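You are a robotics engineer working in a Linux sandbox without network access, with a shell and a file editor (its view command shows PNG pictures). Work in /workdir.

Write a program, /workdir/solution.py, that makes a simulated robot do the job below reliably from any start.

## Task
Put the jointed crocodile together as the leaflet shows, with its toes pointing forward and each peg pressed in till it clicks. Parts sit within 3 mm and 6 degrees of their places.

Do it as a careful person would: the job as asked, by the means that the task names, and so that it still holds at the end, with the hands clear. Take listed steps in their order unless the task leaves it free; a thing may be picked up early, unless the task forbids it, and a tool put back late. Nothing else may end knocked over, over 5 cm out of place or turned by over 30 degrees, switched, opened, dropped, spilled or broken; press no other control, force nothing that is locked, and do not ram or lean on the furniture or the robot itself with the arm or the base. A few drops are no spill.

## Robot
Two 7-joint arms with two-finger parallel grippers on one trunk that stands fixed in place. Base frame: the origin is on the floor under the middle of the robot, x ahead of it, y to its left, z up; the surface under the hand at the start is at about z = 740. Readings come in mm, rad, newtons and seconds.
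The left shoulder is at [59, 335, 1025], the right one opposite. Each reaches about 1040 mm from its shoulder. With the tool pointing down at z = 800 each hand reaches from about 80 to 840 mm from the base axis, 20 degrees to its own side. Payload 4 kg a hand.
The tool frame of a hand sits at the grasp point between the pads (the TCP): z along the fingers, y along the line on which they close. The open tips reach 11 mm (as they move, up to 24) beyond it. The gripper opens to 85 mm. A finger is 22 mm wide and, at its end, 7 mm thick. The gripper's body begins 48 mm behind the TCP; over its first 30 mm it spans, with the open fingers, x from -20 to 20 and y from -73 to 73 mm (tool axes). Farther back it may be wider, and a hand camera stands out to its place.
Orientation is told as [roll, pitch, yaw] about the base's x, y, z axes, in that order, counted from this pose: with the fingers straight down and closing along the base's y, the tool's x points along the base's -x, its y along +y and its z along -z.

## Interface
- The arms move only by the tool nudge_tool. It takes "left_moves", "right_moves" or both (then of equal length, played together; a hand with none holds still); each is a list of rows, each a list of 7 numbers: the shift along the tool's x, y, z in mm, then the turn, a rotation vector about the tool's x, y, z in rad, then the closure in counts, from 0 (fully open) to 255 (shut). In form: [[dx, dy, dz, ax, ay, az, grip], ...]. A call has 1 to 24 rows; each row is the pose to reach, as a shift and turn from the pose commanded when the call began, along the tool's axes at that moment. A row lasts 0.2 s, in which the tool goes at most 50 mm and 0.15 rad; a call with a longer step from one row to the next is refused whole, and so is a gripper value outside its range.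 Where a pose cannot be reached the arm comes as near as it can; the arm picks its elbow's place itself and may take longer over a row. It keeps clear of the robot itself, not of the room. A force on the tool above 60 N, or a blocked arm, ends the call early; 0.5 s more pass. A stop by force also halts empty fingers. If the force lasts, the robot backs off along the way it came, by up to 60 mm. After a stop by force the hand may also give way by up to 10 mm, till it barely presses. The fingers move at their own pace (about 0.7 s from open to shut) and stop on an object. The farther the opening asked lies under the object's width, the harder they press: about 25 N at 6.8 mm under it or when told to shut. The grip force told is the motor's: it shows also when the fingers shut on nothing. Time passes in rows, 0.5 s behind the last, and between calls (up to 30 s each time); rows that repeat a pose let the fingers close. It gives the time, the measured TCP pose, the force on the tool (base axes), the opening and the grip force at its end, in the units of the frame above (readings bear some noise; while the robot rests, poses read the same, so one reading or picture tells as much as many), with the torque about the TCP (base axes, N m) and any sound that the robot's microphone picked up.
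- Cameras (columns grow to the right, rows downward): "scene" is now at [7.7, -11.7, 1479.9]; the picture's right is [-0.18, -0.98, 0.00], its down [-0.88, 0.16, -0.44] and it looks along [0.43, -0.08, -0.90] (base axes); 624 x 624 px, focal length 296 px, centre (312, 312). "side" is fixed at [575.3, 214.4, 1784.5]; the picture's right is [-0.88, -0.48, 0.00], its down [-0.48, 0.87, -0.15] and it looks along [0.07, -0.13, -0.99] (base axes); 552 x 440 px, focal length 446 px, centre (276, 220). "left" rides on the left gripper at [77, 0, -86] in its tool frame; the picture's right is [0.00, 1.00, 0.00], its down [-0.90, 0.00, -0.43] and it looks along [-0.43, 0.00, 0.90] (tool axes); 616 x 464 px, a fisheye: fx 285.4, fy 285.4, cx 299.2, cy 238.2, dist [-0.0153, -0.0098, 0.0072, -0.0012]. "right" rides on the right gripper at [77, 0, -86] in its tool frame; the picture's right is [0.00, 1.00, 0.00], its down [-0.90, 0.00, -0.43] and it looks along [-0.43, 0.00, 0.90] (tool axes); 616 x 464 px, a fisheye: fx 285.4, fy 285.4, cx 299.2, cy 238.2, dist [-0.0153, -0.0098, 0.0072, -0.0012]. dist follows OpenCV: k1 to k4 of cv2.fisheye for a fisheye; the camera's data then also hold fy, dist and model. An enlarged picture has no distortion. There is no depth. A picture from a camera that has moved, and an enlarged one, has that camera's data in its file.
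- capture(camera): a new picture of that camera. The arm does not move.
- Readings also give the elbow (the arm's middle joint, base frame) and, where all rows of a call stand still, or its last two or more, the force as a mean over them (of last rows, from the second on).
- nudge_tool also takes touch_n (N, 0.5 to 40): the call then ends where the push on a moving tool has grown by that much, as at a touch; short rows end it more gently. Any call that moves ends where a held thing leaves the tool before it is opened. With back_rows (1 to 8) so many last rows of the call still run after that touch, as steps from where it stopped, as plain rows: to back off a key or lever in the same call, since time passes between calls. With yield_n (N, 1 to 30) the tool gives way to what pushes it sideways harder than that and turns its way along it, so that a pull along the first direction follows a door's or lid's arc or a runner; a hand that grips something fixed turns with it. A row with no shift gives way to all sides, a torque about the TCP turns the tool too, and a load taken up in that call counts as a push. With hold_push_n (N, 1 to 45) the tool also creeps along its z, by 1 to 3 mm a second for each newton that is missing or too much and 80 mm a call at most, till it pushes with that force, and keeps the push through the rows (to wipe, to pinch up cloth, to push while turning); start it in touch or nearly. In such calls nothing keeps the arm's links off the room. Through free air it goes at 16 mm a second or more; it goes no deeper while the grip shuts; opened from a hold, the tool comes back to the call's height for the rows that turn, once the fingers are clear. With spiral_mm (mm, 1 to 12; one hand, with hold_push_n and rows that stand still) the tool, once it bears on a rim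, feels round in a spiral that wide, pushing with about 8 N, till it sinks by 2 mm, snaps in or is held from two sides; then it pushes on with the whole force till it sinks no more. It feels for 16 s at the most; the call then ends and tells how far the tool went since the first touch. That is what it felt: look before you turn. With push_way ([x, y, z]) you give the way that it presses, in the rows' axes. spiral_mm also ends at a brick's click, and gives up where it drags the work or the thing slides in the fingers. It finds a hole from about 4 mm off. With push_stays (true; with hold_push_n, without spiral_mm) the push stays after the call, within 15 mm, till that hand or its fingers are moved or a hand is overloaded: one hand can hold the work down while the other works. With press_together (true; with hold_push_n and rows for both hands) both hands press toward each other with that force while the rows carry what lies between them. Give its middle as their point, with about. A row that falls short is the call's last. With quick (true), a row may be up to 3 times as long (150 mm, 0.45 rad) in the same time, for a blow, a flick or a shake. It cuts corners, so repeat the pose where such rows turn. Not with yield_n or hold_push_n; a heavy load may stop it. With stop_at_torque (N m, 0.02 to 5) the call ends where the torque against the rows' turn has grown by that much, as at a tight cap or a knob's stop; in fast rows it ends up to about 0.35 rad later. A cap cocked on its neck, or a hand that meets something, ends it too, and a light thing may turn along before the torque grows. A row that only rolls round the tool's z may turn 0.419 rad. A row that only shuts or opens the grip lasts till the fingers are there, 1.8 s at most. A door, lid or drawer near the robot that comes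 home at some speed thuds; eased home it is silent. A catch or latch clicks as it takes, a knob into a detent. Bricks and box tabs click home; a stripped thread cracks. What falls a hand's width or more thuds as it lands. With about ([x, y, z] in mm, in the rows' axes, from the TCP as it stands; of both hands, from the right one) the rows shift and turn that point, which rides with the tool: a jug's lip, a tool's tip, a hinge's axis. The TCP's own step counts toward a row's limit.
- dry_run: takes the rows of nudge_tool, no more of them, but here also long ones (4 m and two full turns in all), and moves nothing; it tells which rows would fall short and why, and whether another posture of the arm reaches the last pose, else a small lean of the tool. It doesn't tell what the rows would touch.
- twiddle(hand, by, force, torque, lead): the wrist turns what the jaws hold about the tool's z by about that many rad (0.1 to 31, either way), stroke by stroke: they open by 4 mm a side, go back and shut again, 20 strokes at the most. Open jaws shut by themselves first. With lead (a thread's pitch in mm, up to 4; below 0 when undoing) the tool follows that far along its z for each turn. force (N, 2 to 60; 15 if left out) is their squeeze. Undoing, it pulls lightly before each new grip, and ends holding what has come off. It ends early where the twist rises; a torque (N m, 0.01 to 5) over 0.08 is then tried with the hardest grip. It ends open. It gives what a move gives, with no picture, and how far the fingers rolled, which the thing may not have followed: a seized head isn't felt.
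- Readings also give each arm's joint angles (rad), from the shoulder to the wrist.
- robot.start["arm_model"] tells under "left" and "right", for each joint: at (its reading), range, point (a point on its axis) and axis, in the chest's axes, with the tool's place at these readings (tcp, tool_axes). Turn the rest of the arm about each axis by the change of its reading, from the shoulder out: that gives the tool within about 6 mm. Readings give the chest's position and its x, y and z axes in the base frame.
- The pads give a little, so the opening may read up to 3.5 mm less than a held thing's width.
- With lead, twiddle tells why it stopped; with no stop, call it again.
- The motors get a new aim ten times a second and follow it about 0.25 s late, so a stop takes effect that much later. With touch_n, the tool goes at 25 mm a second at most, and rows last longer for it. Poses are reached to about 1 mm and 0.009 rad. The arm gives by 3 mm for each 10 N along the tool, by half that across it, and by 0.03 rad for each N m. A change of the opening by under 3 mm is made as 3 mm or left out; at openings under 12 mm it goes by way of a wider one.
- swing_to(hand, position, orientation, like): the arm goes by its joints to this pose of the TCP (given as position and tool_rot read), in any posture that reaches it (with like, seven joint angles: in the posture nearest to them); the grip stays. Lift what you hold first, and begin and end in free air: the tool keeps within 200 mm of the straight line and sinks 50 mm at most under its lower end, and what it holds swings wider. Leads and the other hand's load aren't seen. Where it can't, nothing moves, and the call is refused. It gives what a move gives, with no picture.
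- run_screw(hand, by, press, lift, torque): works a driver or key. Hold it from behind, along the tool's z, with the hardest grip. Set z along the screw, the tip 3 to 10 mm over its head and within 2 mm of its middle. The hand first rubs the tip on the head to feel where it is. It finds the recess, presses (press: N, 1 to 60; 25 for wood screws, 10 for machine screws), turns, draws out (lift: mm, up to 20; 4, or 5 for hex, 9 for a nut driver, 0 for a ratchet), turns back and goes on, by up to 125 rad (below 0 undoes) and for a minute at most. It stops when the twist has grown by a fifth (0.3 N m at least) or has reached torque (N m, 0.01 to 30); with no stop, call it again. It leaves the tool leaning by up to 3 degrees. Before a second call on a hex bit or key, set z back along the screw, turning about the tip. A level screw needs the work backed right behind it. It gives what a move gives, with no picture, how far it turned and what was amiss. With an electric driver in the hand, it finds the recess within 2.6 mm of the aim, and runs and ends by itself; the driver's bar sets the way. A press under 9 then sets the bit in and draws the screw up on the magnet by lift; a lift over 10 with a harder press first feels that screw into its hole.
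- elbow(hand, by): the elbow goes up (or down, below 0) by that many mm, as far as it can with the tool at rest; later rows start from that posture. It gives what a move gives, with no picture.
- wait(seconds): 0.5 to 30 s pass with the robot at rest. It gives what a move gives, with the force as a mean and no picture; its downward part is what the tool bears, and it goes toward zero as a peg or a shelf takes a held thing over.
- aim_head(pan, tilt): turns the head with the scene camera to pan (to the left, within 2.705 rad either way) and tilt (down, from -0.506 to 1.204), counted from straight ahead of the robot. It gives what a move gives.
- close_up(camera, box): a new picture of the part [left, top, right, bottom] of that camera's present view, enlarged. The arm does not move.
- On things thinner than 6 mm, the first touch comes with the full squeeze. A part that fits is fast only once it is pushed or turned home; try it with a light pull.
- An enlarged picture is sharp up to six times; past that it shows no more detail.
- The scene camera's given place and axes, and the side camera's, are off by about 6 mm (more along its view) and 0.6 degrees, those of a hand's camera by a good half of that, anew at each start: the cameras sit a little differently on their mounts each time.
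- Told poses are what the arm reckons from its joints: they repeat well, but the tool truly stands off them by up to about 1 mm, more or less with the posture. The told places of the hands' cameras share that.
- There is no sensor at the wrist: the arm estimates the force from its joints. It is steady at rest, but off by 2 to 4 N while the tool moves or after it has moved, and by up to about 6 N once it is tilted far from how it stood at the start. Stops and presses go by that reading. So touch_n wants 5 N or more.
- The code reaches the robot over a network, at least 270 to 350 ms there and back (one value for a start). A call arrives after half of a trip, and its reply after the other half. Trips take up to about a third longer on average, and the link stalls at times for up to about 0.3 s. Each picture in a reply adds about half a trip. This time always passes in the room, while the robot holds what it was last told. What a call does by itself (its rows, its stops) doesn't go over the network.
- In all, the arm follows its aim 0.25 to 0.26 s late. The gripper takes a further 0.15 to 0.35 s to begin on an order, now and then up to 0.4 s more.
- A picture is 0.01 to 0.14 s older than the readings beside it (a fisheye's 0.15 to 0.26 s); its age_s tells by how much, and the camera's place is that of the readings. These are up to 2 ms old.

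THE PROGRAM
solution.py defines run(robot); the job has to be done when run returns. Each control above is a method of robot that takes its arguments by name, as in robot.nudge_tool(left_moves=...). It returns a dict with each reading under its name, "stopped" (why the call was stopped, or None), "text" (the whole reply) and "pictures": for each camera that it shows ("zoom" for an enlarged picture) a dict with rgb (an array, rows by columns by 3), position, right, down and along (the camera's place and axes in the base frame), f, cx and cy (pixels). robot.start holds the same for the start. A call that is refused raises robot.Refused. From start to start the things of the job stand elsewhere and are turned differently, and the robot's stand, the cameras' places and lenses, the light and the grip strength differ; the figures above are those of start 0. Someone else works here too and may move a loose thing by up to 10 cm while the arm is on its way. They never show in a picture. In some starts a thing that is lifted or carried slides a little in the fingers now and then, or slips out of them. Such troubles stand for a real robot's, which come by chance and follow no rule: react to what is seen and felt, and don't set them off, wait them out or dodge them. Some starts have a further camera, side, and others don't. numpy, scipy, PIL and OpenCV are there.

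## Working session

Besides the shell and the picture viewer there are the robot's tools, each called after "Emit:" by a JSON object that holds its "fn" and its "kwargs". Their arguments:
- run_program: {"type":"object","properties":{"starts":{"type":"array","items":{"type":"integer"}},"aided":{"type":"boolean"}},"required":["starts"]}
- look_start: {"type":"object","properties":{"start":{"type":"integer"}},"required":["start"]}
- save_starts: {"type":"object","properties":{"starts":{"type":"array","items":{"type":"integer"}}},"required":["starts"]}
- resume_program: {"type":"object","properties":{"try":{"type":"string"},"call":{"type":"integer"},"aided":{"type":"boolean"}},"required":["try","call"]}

Start 0 reads:
t: 0.0
left_position: [505.6, 200.3, 1014.9]
left_tool_rot: [0.0, -0.002, 0.002]
left_contact_force: [0.0, 0.0, 0.0]
left_moment: [0.0, 0.0, 0.0]
left_finger_gap: 85.2
left_gripper_force: 0.2
left_joint angles: [-0.202, 0.508, -0.778, 1.443, 0.358, 1.337, 2.545]
left_elbow: [254.9, 378.1, 1394.9]
right_position: [544.9, -276.7, 988.0]
right_tool_rot: [0.0, -0.002, 0.002]
right_contact_force: [0.0, 0.0, 0.0]
right_moment: [0.0, 0.0, 0.0]
right_finger_gap: 85.2
right_gripper_force: 0.1
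right_joint angles: [-0.476, 0.705, -1.091, 1.412, 0.625, 1.393, 2.524]
right_elbow: [295.0, -461.1, 1349.0]
chest position: [-0.0, -0.1, 1024.9]
chest axes: [[1.0, 0.0, 0.0], [0.0, 1.0, 0.0], [0.0, 0.0, 1.0]]
head pan, tilt: [-0.182, 1.114]
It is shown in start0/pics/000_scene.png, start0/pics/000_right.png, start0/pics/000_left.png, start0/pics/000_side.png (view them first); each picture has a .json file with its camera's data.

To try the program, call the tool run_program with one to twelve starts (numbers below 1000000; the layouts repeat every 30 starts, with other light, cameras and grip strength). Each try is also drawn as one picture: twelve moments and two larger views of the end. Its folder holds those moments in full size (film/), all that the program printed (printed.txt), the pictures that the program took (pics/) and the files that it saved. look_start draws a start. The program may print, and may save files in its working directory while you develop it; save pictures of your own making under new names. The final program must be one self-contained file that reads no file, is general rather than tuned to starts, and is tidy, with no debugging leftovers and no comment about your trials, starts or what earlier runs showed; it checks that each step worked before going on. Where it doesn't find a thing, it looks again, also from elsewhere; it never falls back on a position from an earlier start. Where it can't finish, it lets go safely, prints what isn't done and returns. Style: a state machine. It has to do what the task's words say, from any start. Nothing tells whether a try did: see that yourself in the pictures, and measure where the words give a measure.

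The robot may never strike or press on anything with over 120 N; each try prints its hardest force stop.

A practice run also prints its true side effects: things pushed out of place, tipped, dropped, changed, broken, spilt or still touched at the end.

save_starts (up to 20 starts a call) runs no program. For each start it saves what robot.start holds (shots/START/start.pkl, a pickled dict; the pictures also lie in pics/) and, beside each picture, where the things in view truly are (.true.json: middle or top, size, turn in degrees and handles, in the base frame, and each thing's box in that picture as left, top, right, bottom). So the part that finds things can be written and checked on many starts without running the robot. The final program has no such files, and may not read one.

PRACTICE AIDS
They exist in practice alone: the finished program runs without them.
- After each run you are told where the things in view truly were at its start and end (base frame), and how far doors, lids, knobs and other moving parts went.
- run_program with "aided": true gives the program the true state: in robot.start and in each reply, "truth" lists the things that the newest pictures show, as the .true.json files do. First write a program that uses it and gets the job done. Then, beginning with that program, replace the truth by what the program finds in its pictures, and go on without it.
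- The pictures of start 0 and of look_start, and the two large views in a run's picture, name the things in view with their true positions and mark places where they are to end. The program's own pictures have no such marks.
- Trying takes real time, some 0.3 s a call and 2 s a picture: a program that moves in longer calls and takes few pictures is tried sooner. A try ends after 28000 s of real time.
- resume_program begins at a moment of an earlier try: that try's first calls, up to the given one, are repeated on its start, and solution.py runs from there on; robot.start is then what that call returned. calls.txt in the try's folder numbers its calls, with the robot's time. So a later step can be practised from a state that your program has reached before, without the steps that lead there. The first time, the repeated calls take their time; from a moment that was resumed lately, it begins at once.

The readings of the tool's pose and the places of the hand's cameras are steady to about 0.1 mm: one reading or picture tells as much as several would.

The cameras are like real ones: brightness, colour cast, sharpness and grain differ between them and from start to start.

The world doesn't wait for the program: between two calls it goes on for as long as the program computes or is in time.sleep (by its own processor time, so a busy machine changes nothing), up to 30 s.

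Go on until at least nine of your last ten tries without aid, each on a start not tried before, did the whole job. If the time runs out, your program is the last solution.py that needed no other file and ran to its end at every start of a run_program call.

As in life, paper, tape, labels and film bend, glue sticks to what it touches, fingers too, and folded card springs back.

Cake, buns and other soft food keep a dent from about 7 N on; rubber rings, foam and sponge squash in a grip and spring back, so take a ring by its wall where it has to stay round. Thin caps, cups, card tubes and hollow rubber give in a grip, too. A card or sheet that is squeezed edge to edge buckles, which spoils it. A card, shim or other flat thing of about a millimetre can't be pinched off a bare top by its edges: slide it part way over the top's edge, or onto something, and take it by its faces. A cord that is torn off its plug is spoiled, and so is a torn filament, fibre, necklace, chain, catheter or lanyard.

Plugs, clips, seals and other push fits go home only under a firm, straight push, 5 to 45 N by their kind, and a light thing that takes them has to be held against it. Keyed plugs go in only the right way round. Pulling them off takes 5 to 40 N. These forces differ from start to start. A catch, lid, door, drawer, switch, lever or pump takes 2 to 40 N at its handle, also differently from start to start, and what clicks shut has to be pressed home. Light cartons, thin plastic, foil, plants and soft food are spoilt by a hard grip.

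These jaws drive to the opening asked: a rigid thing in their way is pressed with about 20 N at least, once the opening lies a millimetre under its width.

```bash
cd /workdir; ls -laR . | head -50; for f in start0/pics/*.json; do echo $f; cat $f; echo; done; nproc; free -g; python3 -c "import cv2, scipy, numpy; print(cv2.__version__, scipy.__version__, numpy.__version__)"; pip list 2>/dev/null
```

```text
.:
total 16
drwxr-xr-x  4 agent agent 4096 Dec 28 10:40 .
drwxr-xr-x 22 root  root  4096 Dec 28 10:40 ..
drwxr-xr-x  2 agent agent 4096 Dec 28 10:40 pics
drwxr-xr-x  3 agent agent 4096 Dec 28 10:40 start0

./pics:
total 8
drwxr-xr-x 2 agent agent 4096 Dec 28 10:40 .
drwxr-xr-x 4 agent agent 4096 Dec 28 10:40 ..

./start0:
total 12
drwxr-xr-x 3 agent agent 4096 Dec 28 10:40 .
drwxr-xr-x 4 agent agent 4096 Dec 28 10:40 ..
drwxr-xr-x 2 agent agent 4096 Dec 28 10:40 pics

./start0/pics:
total 2012
drwxr-xr-x 2 agent agent   4096 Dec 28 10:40 .
drwxr-xr-x 3 agent agent   4096 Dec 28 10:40 ..
-rw-r--r-- 1 agent agent    273 Jan  1  1970 000_left.json
-rw-r--r-- 1 agent agent 519435 Jan  1  1970 000_left.png
-rw-r--r-- 1 agent agent    272 Jan  1  1970 000_right.json
-rw-r--r-- 1 agent agent 423637 Jan  1  1970 000_right.png
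-rw-r--r-- 1 agent agent    193 Jan  1  1970 000_scene.json
-rw-r--r-- 1 agent agent 674880 Jan  1  1970 000_scene.png
-rw-r--r-- 1 agent agent    195 Jan  1  1970 000_side.json
-rw-r--r-- 1 agent agent 413059 Jan  1  1970 000_side.png
start0/pics/000_left.json
{"position": [428.4, 200.3, 1100.9], "right": [-0.0008, 1.0, -0.0009], "down": [0.9024, 0.0011, 0.4308], "along": [0.4308, -0.0004, -0.9024], "f": 285.4, "cx": 299.2, "cy": 238.2, "fy": 285.4, "dist": [-0.0153, -0.0098, 0.0072, -0.0012], "model": "fisheye", "age_s": 0.234}
start0/pics/000_right.json
{"position": [468.3, -276.7, 1073.9], "right": [-0.0012, 1.0, 0.0003], "down": [0.9018, 0.0009, 0.4322], "along": [0.4322, 0.0007, -0.9018], "f": 285.4, "cx": 299.2, "cy": 238.2, "fy": 285.4, "dist": [-0.0153, -0.0098, 0.0072, -0.0012], "model": "fisheye", "age_s": 0.215}
start0/pics/000_scene.json
{"position": [7.7, -11.7, 1479.9], "right": [-0.1807, -0.9835, 0.0], "down": [-0.8823, 0.1621, -0.442], "along": [0.4347, -0.0799, -0.897], "f": 295.6, "cx": 312.0, "cy": 312.0, "age_s": 0.031}
start0/pics/000_side.json
{"position": [575.3, 214.4, 1784.5], "right": [-0.8771, -0.4803, 0.0], "down": [-0.4751, 0.8677, -0.1463], "along": [0.0703, -0.1283, -0.9892], "f": 445.8, "cx": 276.0, "cy": 220.0, "age_s": 0.1}
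2
               total        used        free      shared  buff/cache   available
Mem:               3           0           3           0           0           3
Swap:              0           0           0
4.12.0 1.16.1 2.3.5
```

View /workdir/start0/pics/000_scene.png

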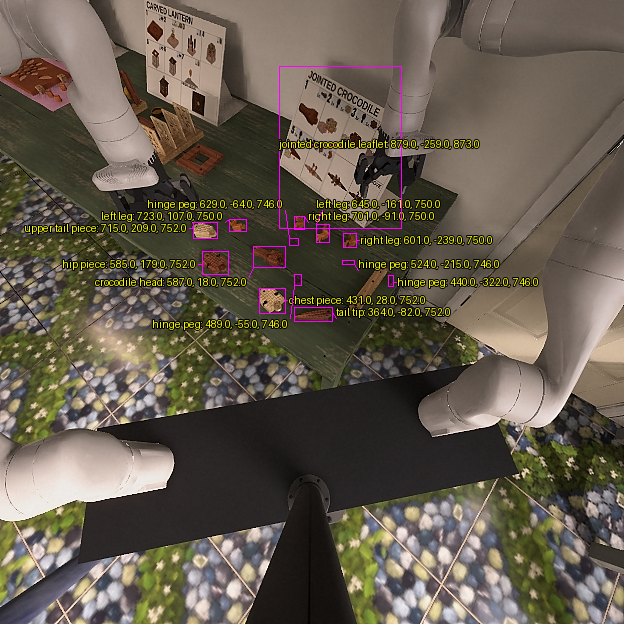

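View /workdir/start0/pics/000_right.png

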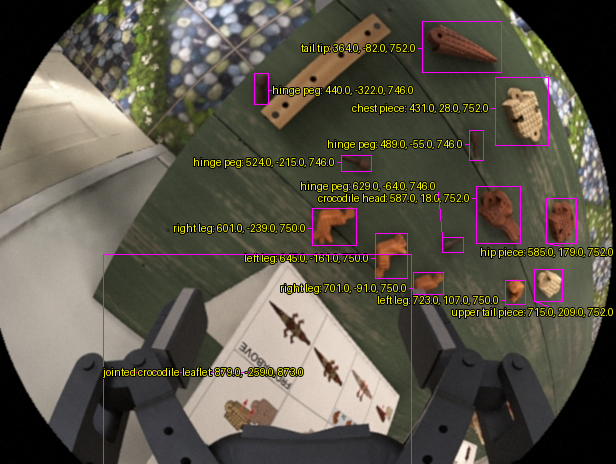

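View /workdir/start0/pics/000_left.png

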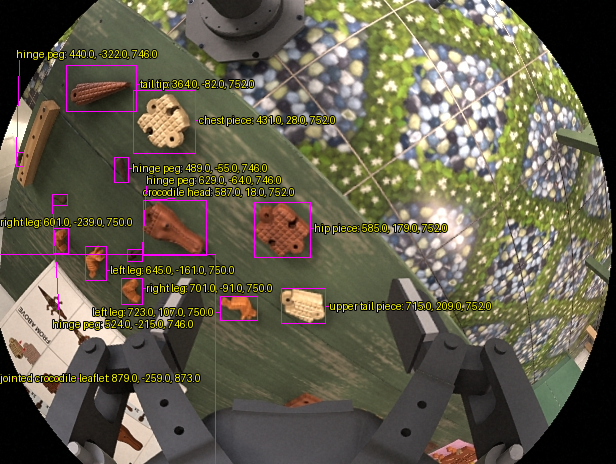

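View /workdir/start0/pics/000_side.png

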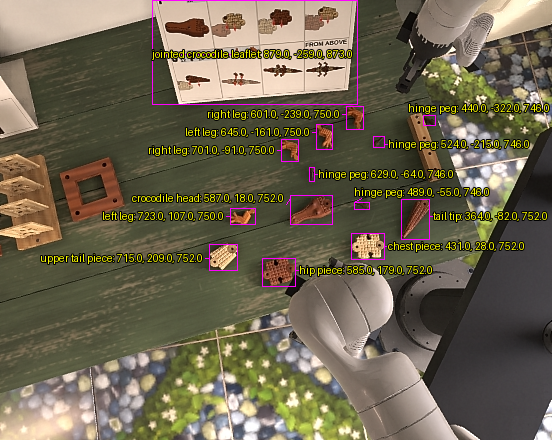

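Emit:
{"fn": "save_starts", "kwargs": {"starts": [0,1,2,3,4,5,6,7,8,9,10,11,12,13,14]}}

```text
shots/0: start.pkl, pics/000_scene.true.json, pics/000_right.true.json, pics/000_left.true.json, pics/000_side.true.json
shots/1: start.pkl, pics/000_scene.true.json, pics/000_right.true.json, pics/000_left.true.json, pics/000_side.true.json
shots/2: start.pkl, pics/000_scene.true.json, pics/000_right.true.json, pics/000_left.true.json, pics/000_side.true.json
shots/3: start.pkl, pics/000_scene.true.json, pics/000_right.true.json, pics/000_left.true.json, pics/000_side.true.json
shots/4: start.pkl, pics/000_scene.true.json, pics/000_right.true.json, pics/000_left.true.json, pics/000_side.true.json
shots/5: start.pkl, pics/000_scene.true.json, pics/000_right.true.json, pics/000_left.true.json, pics/000_side.true.json
shots/6: start.pkl, pics/000_scene.true.json, pics/000_right.true.json, pics/000_left.true.json, pics/000_side.true.json
shots/7: start.pkl, pics/000_scene.true.json, pics/000_right.true.json, pics/000_left.true.json, pics/000_side.true.json
shots/8: start.pkl, pics/000_scene.true.json, pics/000_right.true.json, pics/000_left.true.json, pics/000_side.true.json
shots/9: start.pkl, pics/000_scene.true.json, pics/000_right.true.json, pics/000_left.true.json, pics/000_side.true.json
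shots/10: start.pkl, pics/000_scene.true.json, pics/000_right.true.json, pics/000_left.true.json, pics/000_side.true.json
shots/11: start.pkl, pics/000_scene.true.json, pics/000_right.true.json, pics/000_left.true.json, pics/000_side.true.json
shots/12: start.pkl, pics/000_scene.true.json, pics/000_right.true.json, pics/000_left.true.json, pics/000_side.true.json
shots/13: start.pkl, pics/000_scene.true.json, pics/000_right.true.json, pics/000_left.true.json, pics/000_side.true.json
shots/14: start.pkl, pics/000_scene.true.json, pics/000_right.true.json, pics/000_left.true.json, pics/000_side.true.json
```

Emit:
{"fn": "look_start", "kwargs": {"start": 1}}

```text
t: 0.0
left_position: [427.5, 169.6, 1088.3]
left_tool_rot: [0.0, 0.0, 0.0]
left_contact_force: [0.0, 0.0, 0.0]
left_moment: [0.0, 0.0, 0.0]
left_finger_gap: 85.1
left_gripper_force: 0.0
left_joint angles: [-0.031, 0.262, -0.585, 1.466, 0.143, 1.457, 2.588]
left_elbow: [165.1, 339.8, 1432.0]
right_position: [435.7, -146.6, 1056.6]
right_tool_rot: [0.0, 0.0, 0.0]
right_contact_force: [0.0, 0.0, 0.0]
right_moment: [0.0, 0.0, 0.0]
right_finger_gap: 85.1
right_gripper_force: 0.1
right_joint angles: [-0.031, 0.337, -0.679, 1.496, 0.213, 1.384, 2.482]
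right_elbow: [195.1, -340.9, 1423.1]
chest position: [-0.1, 0.0, 1024.8]
chest axes: [[1.0, -0.0002, 0.0], [0.0002, 1.0, 0.0], [0.0, 0.0, 1.0]]
head pan, tilt: [0.033, 0.918]
pictures: runs/002_start1/pics/000_scene.png, runs/002_start1/pics/000_right.png, runs/002_start1/pics/000_left.png, runs/002_start1/pics/000_side.png
```

```bash
cd /workdir; ls -R shots/0 runs; cat shots/0/pics/000_scene.true.json; echo; python3 -c "
import pickle
d=pickle.load(open('shots/0/start.pkl','rb'))
for k,v in d.items():
    if k=='pictures':
        for c,p in v.items(): print(c,{a:(b.shape if a=='rgb' else b) for a,b in p.items()})
    else: print(k,repr(v))
"
```

```text
runs:
002_start1

runs/002_start1:
pics

runs/002_start1/pics:
000_left.json
000_left.png
000_right.json
000_right.png
000_scene.json
000_scene.png
000_side.json
000_side.png

shots/0:
pics
start.pkl

shots/0/pics:
000_left.json
000_left.png
000_left.true.json
000_right.json
000_right.png
000_right.true.json
000_scene.json
000_scene.png
000_scene.true.json
000_side.json
000_side.png
000_side.true.json
{"time_s": 0.0, "things": [{"name": "crocodile head", "centre": [587.0, 18.0, 752.0], "size": [107.0, 46.0, 24.0], "yaw": -126.0, "tilt": 0, "foot_top_z": [740.0, 764.0], "box": [253, 246, 285, 267]}, {"name": "chest piece", "centre": [431.0, 28.0, 752.0], "size": [77.0, 56.0, 24.0], "yaw": -146.0, "tilt": 0, "foot_top_z": [740.0, 764.0], "box": [259, 288, 285, 313]}, {"name": "hip piece", "centre": [585.0, 179.0, 752.0], "size": [77.0, 56.0, 24.0], "yaw": -136.0, "tilt": 0, "foot_top_z": [740.0, 764.0], "box": [202, 251, 228, 274]}, {"name": "upper tail piece", "centre": [715.0, 209.0, 752.0], "size": [71.0, 48.0, 24.0], "yaw": -113.0, "tilt": 0, "foot_top_z": [740.0, 764.0], "box": [193, 222, 217, 238]}, {"name": "tail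 tip", "centre": [364.0, -82.0, 752.0], "size": [104.0, 33.0, 24.0], "yaw": 86.0, "tilt": 0, "foot_top_z": [740.0, 764.0], "box": [294, 307, 332, 321]}, {"name": "right leg", "centre": [701.0, -91.0, 750.0], "size": [37.0, 62.0, 20.0], "yaw": -126.0, "tilt": 0, "foot_top_z": [740.0, 761.0], "box": [294, 216, 304, 229]}, {"name": "left leg", "centre": [645.0, -161.0, 750.0], "size": [37.0, 62.0, 20.0], "yaw": -112.0, "tilt": 0, "foot_top_z": [740.0, 761.0], "box": [316, 224, 329, 242]}, {"name": "right leg", "centre": [601.0, -239.0, 750.0], "size": [37.0, 62.0, 20.0], "yaw": -144.0, "tilt": 0, "foot_top_z": [740.0, 761.0], "box": [343, 233, 356, 247]}, {"name": "left leg", "centre": [723.0, 107.0, 750.0], "size": [37.0, 62.0, 20.0], "yaw": 150.0, "tilt": 0, "foot_top_z": [740.0, 761.0], "box": [229, 219, 246, 231]}, {"name": "hinge peg", "centre": [489.0, -55.0, 746.0], "size": [13.0, 13.0, 35.0], "yaw": 11.0, "tilt": 90, "foot_top_z": [740.0, 753.0], "box": [294, 274, 301, 285]}, {"name": "hinge peg", "centre": [524.0, -215.0, 746.0], "size": [13.0, 13.0, 35.0], "yaw": -107.0, "tilt": 90, "foot_top_z": [740.0, 753.0], "box": [342, 260, 354, 264]}, {"name": "hinge peg", "centre": [629.0, -64.0, 746.0], "size": [13.0, 13.0, 35.0], "yaw": 117.0, "tilt": 90, "foot_top_z": [740.0, 753.0], "box": [289, 238, 298, 245]}, {"name": "hinge peg", "centre": [440.0, -322.0, 746.0], "size": [13.0, 13.0, 35.0], "yaw": -6.0, "tilt": 90, "foot_top_z": [740.0, 753.0], "box": [388, 275, 393, 286]}, {"name": "jointed crocodile leaflet", "centre": [879.0, -259.0, 873.0], "size": [420.0, 193.0, 265.0], "yaw": -146.0, "tilt": 0, "foot_top_z": [740.0, 1005.0], "box": [279, 66, 401, 228]}]}
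stopped None
text 't: 0.0\nleft_position: [505.6, 200.3, 1014.9]\nleft_tool_rot: [0.0, -0.002, 0.002]\nleft_contact_force: [0.0, 0.0, 0.0]\nleft_moment: [0.0, 0.0, 0.0]\nleft_finger_gap: 85.2\nleft_gripper_force: 0.2\nleft_joint angles: [-0.202, 0.508, -0.778, 1.443, 0.358, 1.337, 2.545]\nleft_elbow: [254.9, 378.1, 1394.9]\nright_position: [544.9, -276.7, 988.0]\nright_tool_rot: [0.0, -0.002, 0.002]\nright_contact_force: [0.0, 0.0, 0.0]\nright_moment: [0.0, 0.0, 0.0]\nright_finger_gap: 85.2\nright_gripper_force: 0.1\nright_joint angles: [-0.476, 0.705, -1.091, 1.412, 0.625, 1.393, 2.524]\nright_elbow: [295.0, -461.1, 1349.0]\nchest position: [-0.0, -0.1, 1024.9]\nchest axes: [[1.0, 0.0, 0.0], [0.0, 1.0, 0.0], [0.0, 0.0, 1.0]]\nhead pan, tilt: [-0.182, 1.114]'
t 0.0
left_position [505.6, 200.3, 1014.9]
left_tool_rot [0.0, -0.002, 0.002]
left_contact_force [0.0, 0.0, 0.0]
left_moment [0.0, 0.0, 0.0]
left_finger_gap 85.2
left_gripper_force 0.2
left_joint angles [-0.202, 0.508, -0.778, 1.443, 0.358, 1.337, 2.545]
left_elbow [254.9, 378.1, 1394.9]
right_position [544.9, -276.7, 988.0]
right_tool_rot [0.0, -0.002, 0.002]
right_contact_force [0.0, 0.0, 0.0]
right_moment [0.0, 0.0, 0.0]
right_finger_gap 85.2
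right_gripper_force 0.1
right_joint angles [-0.476, 0.705, -1.091, 1.412, 0.625, 1.393, 2.524]
right_elbow [295.0, -461.1, 1349.0]
chest position [-0.0, -0.1, 1024.9]
chest axes [[1.0, 0.0, 0.0], [0.0, 1.0, 0.0], [0.0, 0.0, 1.0]]
head pan, tilt [-0.182, 1.114]
scene {'position': array([   7.7,  -11.7, 1479.9]), 'right': array([-0.1807, -0.9835,  0.    ]), 'down': array([-0.8823,  0.1621, -0.442 ]), 'along': array([ 0.4347, -0.0799, -0.897 ]), 'f': 295.6, 'cx': 312.0, 'cy': 312.0, 'age_s': 0.031, 'rgb': (624, 624, 3)}
right {'position': array([ 468.3, -276.7, 1073.9]), 'right': array([-1.2e-03,  1.0e+00,  3.0e-04]), 'down': array([9.018e-01, 9.000e-04, 4.322e-01]), 'along': array([ 4.322e-01,  7.000e-04, -9.018e-01]), 'f': 285.4, 'cx': 299.2, 'cy': 238.2, 'fy': 285.4, 'dist': array([-0.0153, -0.0098,  0.0072, -0.0012]), 'model': 'fisheye', 'age_s': 0.215, 'rgb': (464, 616, 3)}
left {'position': array([ 428.4,  200.3, 1100.9]), 'right': array([-8.e-04,  1.e+00, -9.e-04]), 'down': array([0.9024, 0.0011, 0.4308]), 'along': array([ 4.308e-01, -4.000e-04, -9.024e-01]), 'f': 285.4, 'cx': 299.2, 'cy': 238.2, 'fy': 285.4, 'dist': array([-0.0153, -0.0098,  0.0072, -0.0012]), 'model': 'fisheye', 'age_s': 0.234, 'rgb': (464, 616, 3)}
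side {'position': array([ 575.3,  214.4, 1784.5]), 'right': array([-0.8771, -0.4803,  0.    ]), 'down': array([-0.4751,  0.8677, -0.1463]), 'along': array([ 0.0703, -0.1283, -0.9892]), 'f': 445.8, 'cx': 276.0, 'cy': 220.0, 'age_s': 0.1, 'rgb': (440, 552, 3)}
arm_model {'left': {'at': [-0.20316, 0.50737, -0.77911, 1.44269, 0.35832, 1.3364, 2.54521], 'range': [[-3.05433, 3.05433], [-2.19911, 2.19911], [-3.05433, 3.05433], [0.03491, 2.53073], [-3.05433, 3.05433], [-2.04204, 2.04204], [-3.05433, 3.05433]], 'point': [[60.0, 330.0, -128.4], [58.9, 335.3, 0.0], [157.7, 362.1, 183.9], [254.9, 377.5, 369.9], [419.9, 258.6, 324.0], [505.1, 200.6, 299.5], [505.2, 200.4, 132.0]], 'axis': [[0.0, 0.0, -1.0], [-0.2018, 0.9794, 0.0], [0.4758, 0.098, 0.8741], [0.4579, 0.8208, -0.3414], [0.8056, -0.5455, -0.2311], [0.5607, 0.828, -0.0002], [0.0009, -0.0008, -1.0]], 'slides': [False, False, False, False, False, False, False], 'tcp': [505.3, 200.3, -10.0], 'tool_axes': [[-1.0, -0.0012, -0.0009], [-0.0012, 1.0, -0.0008], [0.0009, -0.0008, -1.0]]}, 'right': {'at': [-0.477, 0.70546, -1.09013, 1.41145, 0.62483, 1.39242, 2.5241], 'range': [[-3.05433, 3.05433], [-2.19911, 2.19911], [-3.05433, 3.05433], [0.03491, 2.53073], [-3.05433, 3.05433], [-2.04204, 2.04204], [-3.05433, 3.05433]], 'point': [[60.0, -330.0, -128.4], [57.5, -334.8, 0.0], [175.8, -403.1, 160.2], [294.5, -461.1, 324.0], [459.2, -337.5, 291.1], [544.1, -276.9, 272.6], [544.4, -276.7, 105.1]], 'axis': [[0.0, 0.0, 1.0], [0.4591, 0.8884, 0.0], [-0.5761, 0.2977, -0.7613], [-0.3874, 0.7207, 0.575], [-0.8021, -0.5709, 0.1752], [-0.5801, 0.8146, -0.0012], [-0.0025, -0.0003, 1.0]], 'slides': [False, False, False, False, False, False, False], 'tcp': [544.8, -276.7, -36.9], 'tool_axes': [[-1.0, -0.0013, -0.0025], [-0.0013, 1.0, 0.0003], [0.0025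, 0.0003, -1.0]]}}
```

Emit:
{"fn": "save_starts", "kwargs": {"starts": [15,16,17,18,19,20,21,22,23,24,25,26,27,28,29]}}

```text
shots/15: start.pkl, pics/000_scene.true.json, pics/000_right.true.json, pics/000_left.true.json, pics/000_side.true.json
shots/16: start.pkl, pics/000_scene.true.json, pics/000_right.true.json, pics/000_left.true.json, pics/000_side.true.json
shots/17: start.pkl, pics/000_scene.true.json, pics/000_right.true.json, pics/000_left.true.json, pics/000_side.true.json
shots/18: start.pkl, pics/000_scene.true.json, pics/000_right.true.json, pics/000_left.true.json, pics/000_side.true.json
shots/19: start.pkl, pics/000_scene.true.json, pics/000_right.true.json, pics/000_left.true.json, pics/000_side.true.json
shots/20: start.pkl, pics/000_scene.true.json, pics/000_right.true.json, pics/000_left.true.json, pics/000_side.true.json
shots/21: start.pkl, pics/000_scene.true.json, pics/000_right.true.json, pics/000_left.true.json, pics/000_side.true.json
shots/22: start.pkl, pics/000_scene.true.json, pics/000_right.true.json, pics/000_left.true.json, pics/000_side.true.json
shots/23: start.pkl, pics/000_scene.true.json, pics/000_right.true.json, pics/000_left.true.json, pics/000_side.true.json
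shots/24: start.pkl, pics/000_scene.true.json, pics/000_right.true.json, pics/000_left.true.json, pics/000_side.true.json
shots/25: start.pkl, pics/000_scene.true.json, pics/000_right.true.json, pics/000_left.true.json, pics/000_side.true.json
shots/26: start.pkl, pics/000_scene.true.json, pics/000_right.true.json, pics/000_left.true.json, pics/000_side.true.json
shots/27: start.pkl, pics/000_scene.true.json, pics/000_right.true.json, pics/000_left.true.json, pics/000_side.true.json
shots/28: start.pkl, pics/000_scene.true.json, pics/000_right.true.json, pics/000_left.true.json, pics/000_side.true.json
shots/29: start.pkl, pics/000_scene.true.json, pics/000_right.true.json, pics/000_left.true.json, pics/000_side.true.json
```

View /workdir/runs/002_start1/pics/000_scene.png

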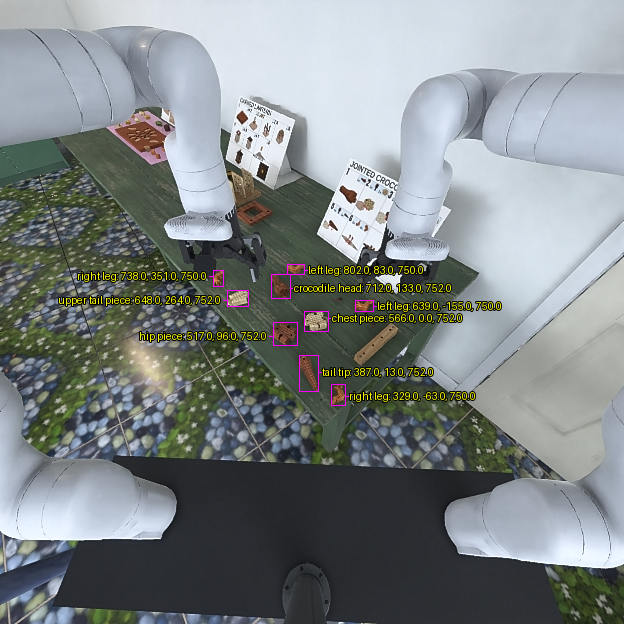

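```bash
cd /workdir; mkdir -p tools view; cat > tools/lay.py <<'E'
import json,glob,pickle,sys
for s in range(30):
    T={}
    for f in glob.glob(f'shots/{s}/pics/*.true.json'):
        for t in json.load(open(f))['things']:
            T[(t['name'],tuple(t['centre']))]=t
    d=pickle.load(open(f'shots/{s}/start.pkl','rb'))
    print('==',s,list(d['pictures']),d['left_position'],d['right_position'],d['head pan, tilt'])
    for k,t in sorted(T.items()):
        print('   ',t['name'],t['centre'],t['size'],t['yaw'],t['tilt'],{a:b for a,b in t.items() if a not in('name','centre','size','yaw','tilt','box')})
E
python3 tools/lay.py | head -150
```

```text
== 0 ['scene', 'right', 'left', 'side'] [505.6, 200.3, 1014.9] [544.9, -276.7, 988.0] [-0.182, 1.114]
    chest piece [431.0, 28.0, 752.0] [77.0, 56.0, 24.0] -146.0 0 {'foot_top_z': [740.0, 764.0]}
    crocodile head [587.0, 18.0, 752.0] [107.0, 46.0, 24.0] -126.0 0 {'foot_top_z': [740.0, 764.0]}
    hinge peg [440.0, -322.0, 746.0] [13.0, 13.0, 35.0] -6.0 90 {'foot_top_z': [740.0, 753.0]}
    hinge peg [489.0, -55.0, 746.0] [13.0, 13.0, 35.0] 11.0 90 {'foot_top_z': [740.0, 753.0]}
    hinge peg [524.0, -215.0, 746.0] [13.0, 13.0, 35.0] -107.0 90 {'foot_top_z': [740.0, 753.0]}
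    hinge peg [629.0, -64.0, 746.0] [13.0, 13.0, 35.0] 117.0 90 {'foot_top_z': [740.0, 753.0]}
    hip piece [585.0, 179.0, 752.0] [77.0, 56.0, 24.0] -136.0 0 {'foot_top_z': [740.0, 764.0]}
    jointed crocodile leaflet [879.0, -259.0, 873.0] [420.0, 193.0, 265.0] -146.0 0 {'foot_top_z': [740.0, 1005.0]}
    left leg [645.0, -161.0, 750.0] [37.0, 62.0, 20.0] -112.0 0 {'foot_top_z': [740.0, 761.0]}
    left leg [723.0, 107.0, 750.0] [37.0, 62.0, 20.0] 150.0 0 {'foot_top_z': [740.0, 761.0]}
    right leg [601.0, -239.0, 750.0] [37.0, 62.0, 20.0] -144.0 0 {'foot_top_z': [740.0, 761.0]}
    right leg [701.0, -91.0, 750.0] [37.0, 62.0, 20.0] -126.0 0 {'foot_top_z': [740.0, 761.0]}
    tail tip [364.0, -82.0, 752.0] [104.0, 33.0, 24.0] 86.0 0 {'foot_top_z': [740.0, 764.0]}
    upper tail piece [715.0, 209.0, 752.0] [71.0, 48.0, 24.0] -113.0 0 {'foot_top_z': [740.0, 764.0]}
== 1 ['scene', 'right', 'left', 'side'] [427.5, 169.6, 1088.3] [435.7, -146.6, 1056.6] [0.033, 0.918]
    chest piece [566.0, 0.0, 752.0] [77.0, 56.0, 24.0] -72.0 0 {'foot_top_z': [740.0, 764.0]}
    crocodile head [712.0, 133.0, 752.0] [107.0, 46.0, 24.0] -151.0 0 {'foot_top_z': [740.0, 764.0]}
    hinge peg [571.0, -180.0, 746.0] [13.0, 13.0, 35.0] -6.0 90 {'foot_top_z': [740.0, 753.0]}
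    hinge peg [660.0, -69.0, 746.0] [13.0, 13.0, 35.0] 109.0 90 {'foot_top_z': [740.0, 753.0]}
    hinge peg [708.0, -110.0, 746.0] [13.0, 13.0, 35.0] 154.0 90 {'foot_top_z': [740.0, 753.0]}
    hinge peg [780.0, -28.0, 746.0] [13.0, 13.0, 35.0] 157.0 90 {'foot_top_z': [740.0, 753.0]}
    hip piece [517.0, 96.0, 752.0] [77.0, 56.0, 24.0] 57.0 0 {'foot_top_z': [740.0, 764.0]}
    left leg [639.0, -155.0, 750.0] [37.0, 62.0, 20.0] -153.0 0 {'foot_top_z': [740.0, 761.0]}
    left leg [802.0, 83.0, 750.0] [37.0, 62.0, 20.0] -167.0 0 {'foot_top_z': [740.0, 761.0]}
    right leg [329.0, -63.0, 750.0] [37.0, 62.0, 20.0] -120.0 0 {'foot_top_z': [740.0, 761.0]}
    right leg [738.0, 351.0, 750.0] [37.0, 62.0, 20.0] 68.0 0 {'foot_top_z': [740.0, 761.0]}
    tail tip [387.0, 13.0, 752.0] [104.0, 33.0, 24.0] -155.0 0 {'foot_top_z': [740.0, 764.0]}
    upper tail piece [648.0, 264.0, 752.0] [71.0, 48.0, 24.0] 120.0 0 {'foot_top_z': [740.0, 764.0]}
== 2 ['scene', 'right', 'left', 'side'] [446.6, 111.1, 1089.7] [491.7, -231.7, 1038.4] [-0.079, 0.946]
    chest piece [423.0, -25.0, 752.0] [77.0, 56.0, 24.0] 71.0 0 {'foot_top_z': [740.0, 764.0]}
    crocodile head [686.0, 25.0, 752.0] [107.0, 46.0, 24.0] 150.0 0 {'foot_top_z': [740.0, 764.0]}
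    hinge peg [305.0, -140.0, 746.0] [13.0, 13.0, 35.0] -65.0 90 {'foot_top_z': [740.0, 753.0]}
    hinge peg [504.0, -247.0, 746.0] [13.0, 13.0, 35.0] -70.0 90 {'foot_top_z': [740.0, 753.0]}
    hinge peg [509.0, -189.0, 746.0] [13.0, 13.0, 35.0] 140.0 90 {'foot_top_z': [740.0, 753.0]}
    hinge peg [735.0, -170.0, 746.0] [13.0, 13.0, 35.0] -32.0 90 {'foot_top_z': [740.0, 753.0]}
    hip piece [555.0, -35.0, 752.0] [77.0, 56.0, 24.0] -134.0 0 {'foot_top_z': [740.0, 764.0]}
    left leg [566.0, -288.0, 750.0] [37.0, 62.0, 20.0] -39.0 0 {'foot_top_z': [740.0, 761.0]}
    left leg [619.0, -152.0, 750.0] [37.0, 62.0, 20.0] -53.0 0 {'foot_top_z': [740.0, 761.0]}
    right leg [692.0, 212.0, 750.0] [37.0, 62.0, 20.0] 74.0 0 {'foot_top_z': [740.0, 761.0]}
    right leg [910.0, 6.0, 750.0] [37.0, 62.0, 20.0] -141.0 0 {'foot_top_z': [740.0, 761.0]}
    tail tip [600.0, 129.0, 752.0] [104.0, 33.0, 24.0] 110.0 0 {'foot_top_z': [740.0, 764.0]}
    upper tail piece [832.0, 47.0, 752.0] [71.0, 48.0, 24.0] 134.0 0 {'foot_top_z': [740.0, 764.0]}
== 3 ['scene', 'right', 'left', 'side'] [450.8, 303.4, 1082.4] [454.7, -67.2, 1073.3] [0.213, 0.845]
    chest piece [476.0, 89.0, 752.0] [77.0, 56.0, 24.0] 76.0 0 {'foot_top_z': [740.0, 764.0]}
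    crocodile head [731.0, 172.0, 752.0] [107.0, 46.0, 24.0] 174.0 0 {'foot_top_z': [740.0, 764.0]}
    hinge peg [408.0, 32.0, 746.0] [13.0, 13.0, 35.0] 38.0 90 {'foot_top_z': [740.0, 753.0]}
    hinge peg [566.0, 132.0, 746.0] [13.0, 13.0, 35.0] -14.0 90 {'foot_top_z': [740.0, 753.0]}
    hinge peg [604.0, -78.0, 746.0] [13.0, 13.0, 35.0] -44.0 90 {'foot_top_z': [740.0, 753.0]}
    hinge peg [669.0, -229.0, 746.0] [13.0, 13.0, 35.0] 116.0 90 {'foot_top_z': [740.0, 753.0]}
    hip piece [721.0, 23.0, 752.0] [77.0, 56.0, 24.0] -10.0 0 {'foot_top_z': [740.0, 764.0]}
    left leg [621.0, 57.0, 750.0] [37.0, 62.0, 20.0] 124.0 0 {'foot_top_z': [740.0, 761.0]}
    left leg [782.0, -61.0, 750.0] [37.0, 62.0, 20.0] 126.0 0 {'foot_top_z': [740.0, 761.0]}
    right leg [715.0, 312.0, 750.0] [37.0, 62.0, 20.0] -47.0 0 {'foot_top_z': [740.0, 761.0]}
    right leg [950.0, 239.0, 750.0] [37.0, 62.0, 20.0] -111.0 0 {'foot_top_z': [740.0, 761.0]}
    tail tip [612.0, 295.0, 752.0] [104.0, 33.0, 24.0] 115.0 0 {'foot_top_z': [740.0, 764.0]}
    upper tail piece [761.0, 403.0, 752.0] [71.0, 48.0, 24.0] 108.0 0 {'foot_top_z': [740.0, 764.0]}
== 4 ['scene', 'right', 'left', 'side'] [491.4, 231.6, 1050.5] [509.4, -189.8, 1033.3] [0.0, 0.965]
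    chest piece [687.0, -206.0, 752.0] [77.0, 56.0, 24.0] -19.0 0 {'foot_top_z': [740.0, 764.0]}
    crocodile head [758.0, 58.0, 752.0] [107.0, 46.0, 24.0] -106.0 0 {'foot_top_z': [740.0, 764.0]}
    hinge peg [466.0, -122.0, 746.0] [13.0, 13.0, 35.0] 119.0 90 {'foot_top_z': [740.0, 753.0]}
    hinge peg [554.0, 138.0, 746.0] [13.0, 13.0, 35.0] -137.0 90 {'foot_top_z': [740.0, 753.0]}
    hinge peg [600.0, -88.0, 746.0] [13.0, 13.0, 35.0] 33.0 90 {'foot_top_z': [740.0, 753.0]}
    hinge peg [631.0, -57.0, 746.0] [13.0, 13.0, 35.0] 139.0 90 {'foot_top_z': [740.0, 753.0]}
    hip piece [507.0, -17.0, 752.0] [77.0, 56.0, 24.0] -136.0 0 {'foot_top_z': [740.0, 764.0]}
    left leg [523.0, -165.0, 750.0] [37.0, 62.0, 20.0] 176.0 0 {'foot_top_z': [740.0, 761.0]}
    left leg [732.0, -80.0, 750.0] [37.0, 62.0, 20.0] -62.0 0 {'foot_top_z': [740.0, 761.0]}
    right leg [596.0, 62.0, 750.0] [37.0, 62.0, 20.0] -56.0 0 {'foot_top_z': [740.0, 761.0]}
    right leg [644.0, 18.0, 750.0] [37.0, 62.0, 20.0] -46.0 0 {'foot_top_z': [740.0, 761.0]}
    tail tip [335.0, -76.0, 752.0] [104.0, 33.0, 24.0] 23.0 0 {'foot_top_z': [740.0, 764.0]}
    upper tail piece [700.0, 183.0, 752.0] [71.0, 48.0, 24.0] 25.0 0 {'foot_top_z': [740.0, 764.0]}
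== 5 ['scene', 'right', 'left', 'side'] [447.3, 105.9, 1045.0] [535.0, -325.9, 993.5] [-0.075, 0.838]
    chest piece [365.0, -84.0, 752.0] [77.0, 56.0, 24.0] -61.0 0 {'foot_top_z': [740.0, 764.0]}
    crocodile head [478.0, -33.0, 752.0] [107.0, 46.0, 24.0] 157.0 0 {'foot_top_z': [740.0, 764.0]}
    hinge peg [417.0, -193.0, 746.0] [13.0, 13.0, 35.0] 132.0 90 {'foot_top_z': [740.0, 753.0]}
    hinge peg [445.0, -151.0, 746.0] [13.0, 13.0, 35.0] -96.0 90 {'foot_top_z': [740.0, 753.0]}
    hinge peg [624.0, -199.0, 746.0] [13.0, 13.0, 35.0] 108.0 90 {'foot_top_z': [740.0, 753.0]}
    hinge peg [640.0, -402.0, 746.0] [13.0, 13.0, 35.0] 171.0 90 {'foot_top_z': [740.0, 753.0]}
    hip piece [630.0, 100.0, 752.0] [77.0, 56.0, 24.0] 155.0 0 {'foot_top_z': [740.0, 764.0]}
    jointed crocodile leaflet [912.0, -286.0, 873.0] [420.0, 193.0, 265.0] -130.0 0 {'foot_top_z': [740.0, 1005.0]}
    left leg [525.0, -223.0, 750.0] [37.0, 62.0, 20.0] 129.0 0 {'foot_top_z': [740.0, 761.0]}
    left leg [686.0, -54.0, 750.0] [37.0, 62.0, 20.0] 7.0 0 {'foot_top_z': [740.0, 761.0]}
    right leg [689.0, -233.0, 750.0] [37.0, 62.0, 20.0] -139.0 0 {'foot_top_z': [740.0, 761.0]}
    right leg [750.0, 209.0, 750.0] [37.0, 62.0, 20.0] -175.0 0 {'foot_top_z': [740.0, 761.0]}
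    tail tip [560.0, -133.0, 752.0] [104.0, 33.0, 24.0] 147.0 0 {'foot_top_z': [740.0, 764.0]}
    upper tail piece [856.0, 56.0, 752.0] [71.0, 48.0, 24.0] 50.0 0 {'foot_top_z': [740.0, 764.0]}
== 6 ['scene', 'right', 'left', 'side'] [409.6, 208.8, 1088.0] [512.0, -181.9, 983.9] [0.126, 1.107]
    chest piece [528.0, -26.0, 752.0] [77.0, 56.0, 24.0] -171.0 0 {'foot_top_z': [740.0, 764.0]}
    crocodile head [437.0, 84.0, 752.0] [107.0, 46.0, 24.0] 168.0 0 {'foot_top_z': [740.0, 764.0]}
    hinge peg [505.0, 170.0, 746.0] [13.0, 13.0, 35.0] -105.0 90 {'foot_top_z': [740.0, 753.0]}
    hinge peg [625.0, 183.0, 746.0] [13.0, 13.0, 35.0] 46.0 90 {'foot_top_z': [740.0, 753.0]}
    hinge peg [674.0, -283.0, 746.0] [13.0, 13.0, 35.0] -100.0 90 {'foot_top_z': [740.0, 753.0]}
    hinge peg [767.0, -62.0, 746.0] [13.0, 13.0, 35.0] -105.0 90 {'foot_top_z': [740.0, 753.0]}
    hip piece [593.0, -153.0, 752.0] [77.0, 56.0, 24.0] -21.0 0 {'foot_top_z': [740.0, 764.0]}
    left leg [586.0, 77.0, 750.0] [37.0, 62.0, 20.0] -21.0 0 {'foot_top_z': [740.0, 761.0]}
    left leg [776.0, 165.0, 750.0] [37.0, 62.0, 20.0] -137.0 0 {'foot_top_z': [740.0, 761.0]}
    right leg [685.0, 119.0, 750.0] [37.0, 62.0, 20.0] -61.0 0 {'foot_top_z': [740.0, 761.0]}
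    right leg [734.0, 23.0, 750.0] [37.0, 62.0, 20.0] -157.0 0 {'foot_top_z': [740.0, 761.0]}
    tail tip [342.0, 32.0, 752.0] [104.0, 33.0, 24.0] 133.0 0 {'foot_top_z': [740.0, 764.0]}
    upper tail piece [750.0, 320.0, 752.0] [71.0, 48.0, 24.0] -87.0 0 {'foot_top_z': [740.0, 764.0]}
== 7 ['scene', 'right', 'left', 'side'] [561.3, 350.4, 991.8] [372.8, -50.4, 1076.9] [0.143, 1.009]
    chest piece [504.0, -18.0, 752.0] [77.0, 56.0, 24.0] -38.0 0 {'foot_top_z': [740.0, 764.0]}
    crocodile head [583.0, 68.0, 752.0] [107.0, 46.0, 24.0] 121.0 0 {'foot_top_z': [740.0, 764.0]}
    hinge peg [371.0, 33.0, 746.0] [13.0, 13.0, 35.0] -32.0 90 {'foot_top_z': [740.0, 753.0]}
    hinge peg [432.0, 23.0, 746.0] [13.0, 13.0, 35.0] 153.0 90 {'foot_top_z': [740.0, 753.0]}
    hinge peg [448.0, 94.0, 746.0] [13.0, 13.0, 35.0] 98.0 90 {'foot_top_z': [740.0, 753.0]}
    hinge peg [559.0, -146.0, 746.0] [13.0, 13.0, 35.0] -91.0 90 {'foot_top_z': [740.0, 753.0]}
    hip piece [506.0, 159.0, 752.0] [77.0, 56.0, 24.0] 142.0 0 {'foot_top_z': [740.0, 764.0]}
    left leg [306.0, -25.0, 750.0] [37.0, 62.0, 20.0] 14.0 0 {'foot_top_z': [740.0, 761.0]}
    left leg [732.0, -7.0, 750.0] [37.0, 62.0, 20.0] 9.0 0 {'foot_top_z': [740.0, 761.0]}
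    right leg [393.0, -52.0, 750.0] [37.0, 62.0, 20.0] -48.0 0 {'foot_top_z': [740.0, 761.0]}
    right leg [733.0, 169.0, 750.0] [37.0, 62.0, 20.0] 133.0 0 {'foot_top_z': [740.0, 761.0]}
    tail tip [636.0, -94.0, 752.0] [104.0, 33.0, 24.0] -11.0 0 {'foot_top_z': [740.0, 764.0]}
    upper tail piece [580.0, 257.0, 752.0] [71.0, 48.0, 24.0] 123.0 0 {'foot_top_z': [740.0, 764.0]}
== 8 ['scene', 'right', 'left', 'side'] [467.0, 278.3, 1054.5] [526.4, -134.9, 984.4] [0.042, 0.998]
    chest piece [469.0, 148.0, 752.0] [77.0, 56.0, 24.0] -1.0 0 {'foot_top_z': [740.0, 764.0]}
    crocodile head [819.0, 206.0, 752.0] [107.0, 46.0, 24.0] -81.0 0 {'foot_top_z': [740.0, 764.0]}
    hinge peg [461.0, -130.0, 746.0] [13.0, 13.0, 35.0] -76.0 90 {'foot_top_z': [740.0, 753.0]}
    hinge peg [508.0, 62.0, 746.0] [13.0, 13.0, 35.0] 63.0 90 {'foot_top_z': [740.0, 753.0]}
    hinge peg [584.0, 3.0, 746.0] [13.0, 13.0, 35.0] 176.0 90 {'foot_top_z': [740.0, 753.0]}
    hinge peg [665.0, 12.0, 746.0] [13.0, 13.0, 35.0] -29.0 90 {'foot_top_z': [740.0, 753.0]}
    hip piece [705.0, 115.0, 752.0] [77.0, 56.0, 24.0] -158.0 0 {'foot_top_z': [740.0, 764.0]}
    jointed crocodile leaflet [895.0, -115.0, 873.0] [420.0, 193.0, 265.0] -141.0 0 {'foot_top_z': [740.0, 1005.0]}
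    left leg [539.0, -67.0, 750.0] [37.0, 62.0, 20.0] -119.0 0 {'foot_top_z': [740.0, 761.0]}
    left leg [559.0, -190.0, 750.0] [37.0, 62.0, 20.0] -63.0 0 {'foot_top_z': [740.0, 761.0]}
    right leg [449.0, 21.0, 750.0] [37.0, 62.0, 20.0] -46.0 0 {'foot_top_z': [740.0, 761.0]}
    right leg [603.0, 161.0, 750.0] [37.0, 62.0, 20.0] -78.0 0 {'foot_top_z': [740.0, 761.0]}
    tail tip [376.0, 65.0, 752.0] [104.0, 33.0, 24.0] -177.0 0 {'foot_top_z': [740.0, 764.0]}
    upper tail piece [676.0, 231.0, 752.0] [71.0, 48.0, 24.0] 5.0 0 {'foot_top_z': [740.0, 764.0]}
== 9 ['scene', 'right', 'left', 'side'] [521.5, 152.5, 1016.6] [430.4, -161.5, 1065.5] [-0.003, 1.056]
    chest piece [477.0, -7.0, 752.0] [77.0, 56.0, 24.0] 63.0 0 {'foot_top_z': [740.0, 764.0]}
    crocodile head [583.0, -136.0, 752.0] [107.0, 46.0, 24.0] 99.0 0 {'foot_top_z': [740.0, 764.0]}
    hinge peg [392.0, 37.0, 746.0] [13.0, 13.0, 35.0] -148.0 90 {'foot_top_z': [740.0, 753.0]}
    hinge peg [531.0, -310.0, 746.0] [13.0, 13.0, 35.0] 49.0 90 {'foot_top_z': [740.0, 753.0]}
    hinge peg [614.0, -262.0, 746.0] [13.0, 13.0, 35.0] -26.0 90 {'foot_top_z': [740.0, 753.0]}
    hinge peg [649.0, -201.0, 746.0] [13.0, 13.0, 35.0] -9.0 90 {'foot_top_z': [740.0, 753.0]}
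    hip piece [705.0, -91.0, 752.0] [77.0, 56.0, 24.0] 131.0 0 {'foot_top_z': [740.0, 764.0]}
    left leg [643.0, 177.0, 750.0] [37.0, 62.0, 20.0] 133.0 0 {'foot_top_z': [740.0, 761.0]}
    left leg [784.0, -45.0, 750.0] [37.0, 62.0, 20.0] 81.0 0 {'foot_top_z': [740.0, 761.0]}
    right leg [525.0, -224.0, 750.0] [37.0, 62.0, 20.0] 35.0 0 {'foot_top_z': [740.0, 761.0]}
    right leg [701.0, 50.0, 750.0] [37.0, 62.0, 20.0] -87.0 0 {'foot_top_z': [740.0, 761.0]}
    tail tip [375.0, -110.0, 752.0] [104.0, 33.0, 24.0] -86.0 0 {'foot_top_z': [740.0, 764.0]}
    upper tail piece [770.0, 195.0, 752.0] [71.0, 48.0, 24.0] 32.0 0 {'foot_top_z': [740.0, 764.0]}
== 10 ['scene', 'right', 'left', 'side'] [432.5, 155.1, 1054.7] [434.3, -326.4, 1072.1] [-0.021, 1.002]
    chest piece [365.0, -36.0, 752.0] [77.0, 56.0, 24.0] 104.0 0 {'foot_top_z': [740.0, 764.0]}
    crocodile head [567.0, -112.0, 752.0] [107.0, 46.0, 24.0] -169.0 0 {'foot_top_z': [740.0, 764.0]}
    hinge peg [426.0, -110.0, 746.0] [13.0, 13.0, 35.0] 92.0 90 {'foot_top_z': [739.0, 754.0]}
    hinge peg [619.0, -318.0, 746.0] [13.0, 13.0, 35.0] 59.0 90 {'foot_top_z': [740.0, 753.0]}
    hinge peg [675.0, -222.0, 746.0] [13.0, 13.0, 35.0] 168.0 90 {'foot_top_z': [740.0, 753.0]}
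    hinge peg [718.0, 15.0, 746.0] [13.0, 13.0, 35.0] -101.0 90 {'foot_top_z': [740.0, 753.0]}Traceback (most recent call last):
  File "/workdir/tools/lay.py", line 10, in <module>
    print('   ',t['name'],t['centre'],t['size'],t['yaw'],t['tilt'],{a:b for a,b in t.items() if a not in('name','centre','size','yaw','tilt','box')})
    ~~~~~^^^^^^^^^^^^^^^^^^^^^^^^^^^^^^^^^^^^^^^^^^^^^^^^^^^^^^^^^^^^^^^^^^^^^^^^^^^^^^^^^^^^^^^^^^^^^^^^^^^^^^^^^^^^^^^^^^^^^^^^^^^^^^^^^^^^^^^^^^^^
BrokenPipeError: [Errno 32] Broken pipe
```

```bash
cd /workdir; cat > tools/sheet.py <<'E'
import cv2,numpy as np,sys
def sheet(ims,cols,w=None):
    if w: ims=[cv2.resize(i,(w,int(i.shape[0]*w/i.shape[1])),interpolation=cv2.INTER_AREA if w<i.shape[1] else cv2.INTER_CUBIC) for i in ims]
    H=max(i.shape[0] for i in ims);W=max(i.shape[1] for i in ims)
    rows=(len(ims)+cols-1)//cols
    o=np.zeros((rows*H,cols*W,3),np.uint8)
    for k,i in enumerate(ims):
        o[k//cols*H:k//cols*H+i.shape[0],k%cols*W:k%cols*W+i.shape[1]]=i
    return o
if __name__=='__main__':
    out=sys.argv[1];cols=int(sys.argv[2]);w=int(sys.argv[3])
    ims=[]
    for f in sys.argv[4:]:
        i=cv2.imread(f); ims.append(i)
    cv2.imwrite(out,sheet(ims,cols,w or None))
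E
python3 - <<'E'
import sys; sys.path.insert(0,'/workdir/tools')
from sheet import *
ims=[]
for s in range(30):
    i=cv2.imread(f'/workdir/shots/{s}/pics/000_scene.png')[40:440,90:540].copy()
    cv2.putText(i,str(s),(5,25),0,0.9,(0,255,255),2); ims.append(i)
cv2.imwrite('/workdir/view/a.png',sheet(ims[:15],5,400))
cv2.imwrite('/workdir/view/b.png',sheet(ims[15:],5,400))
E
```

```text
(no output)
```

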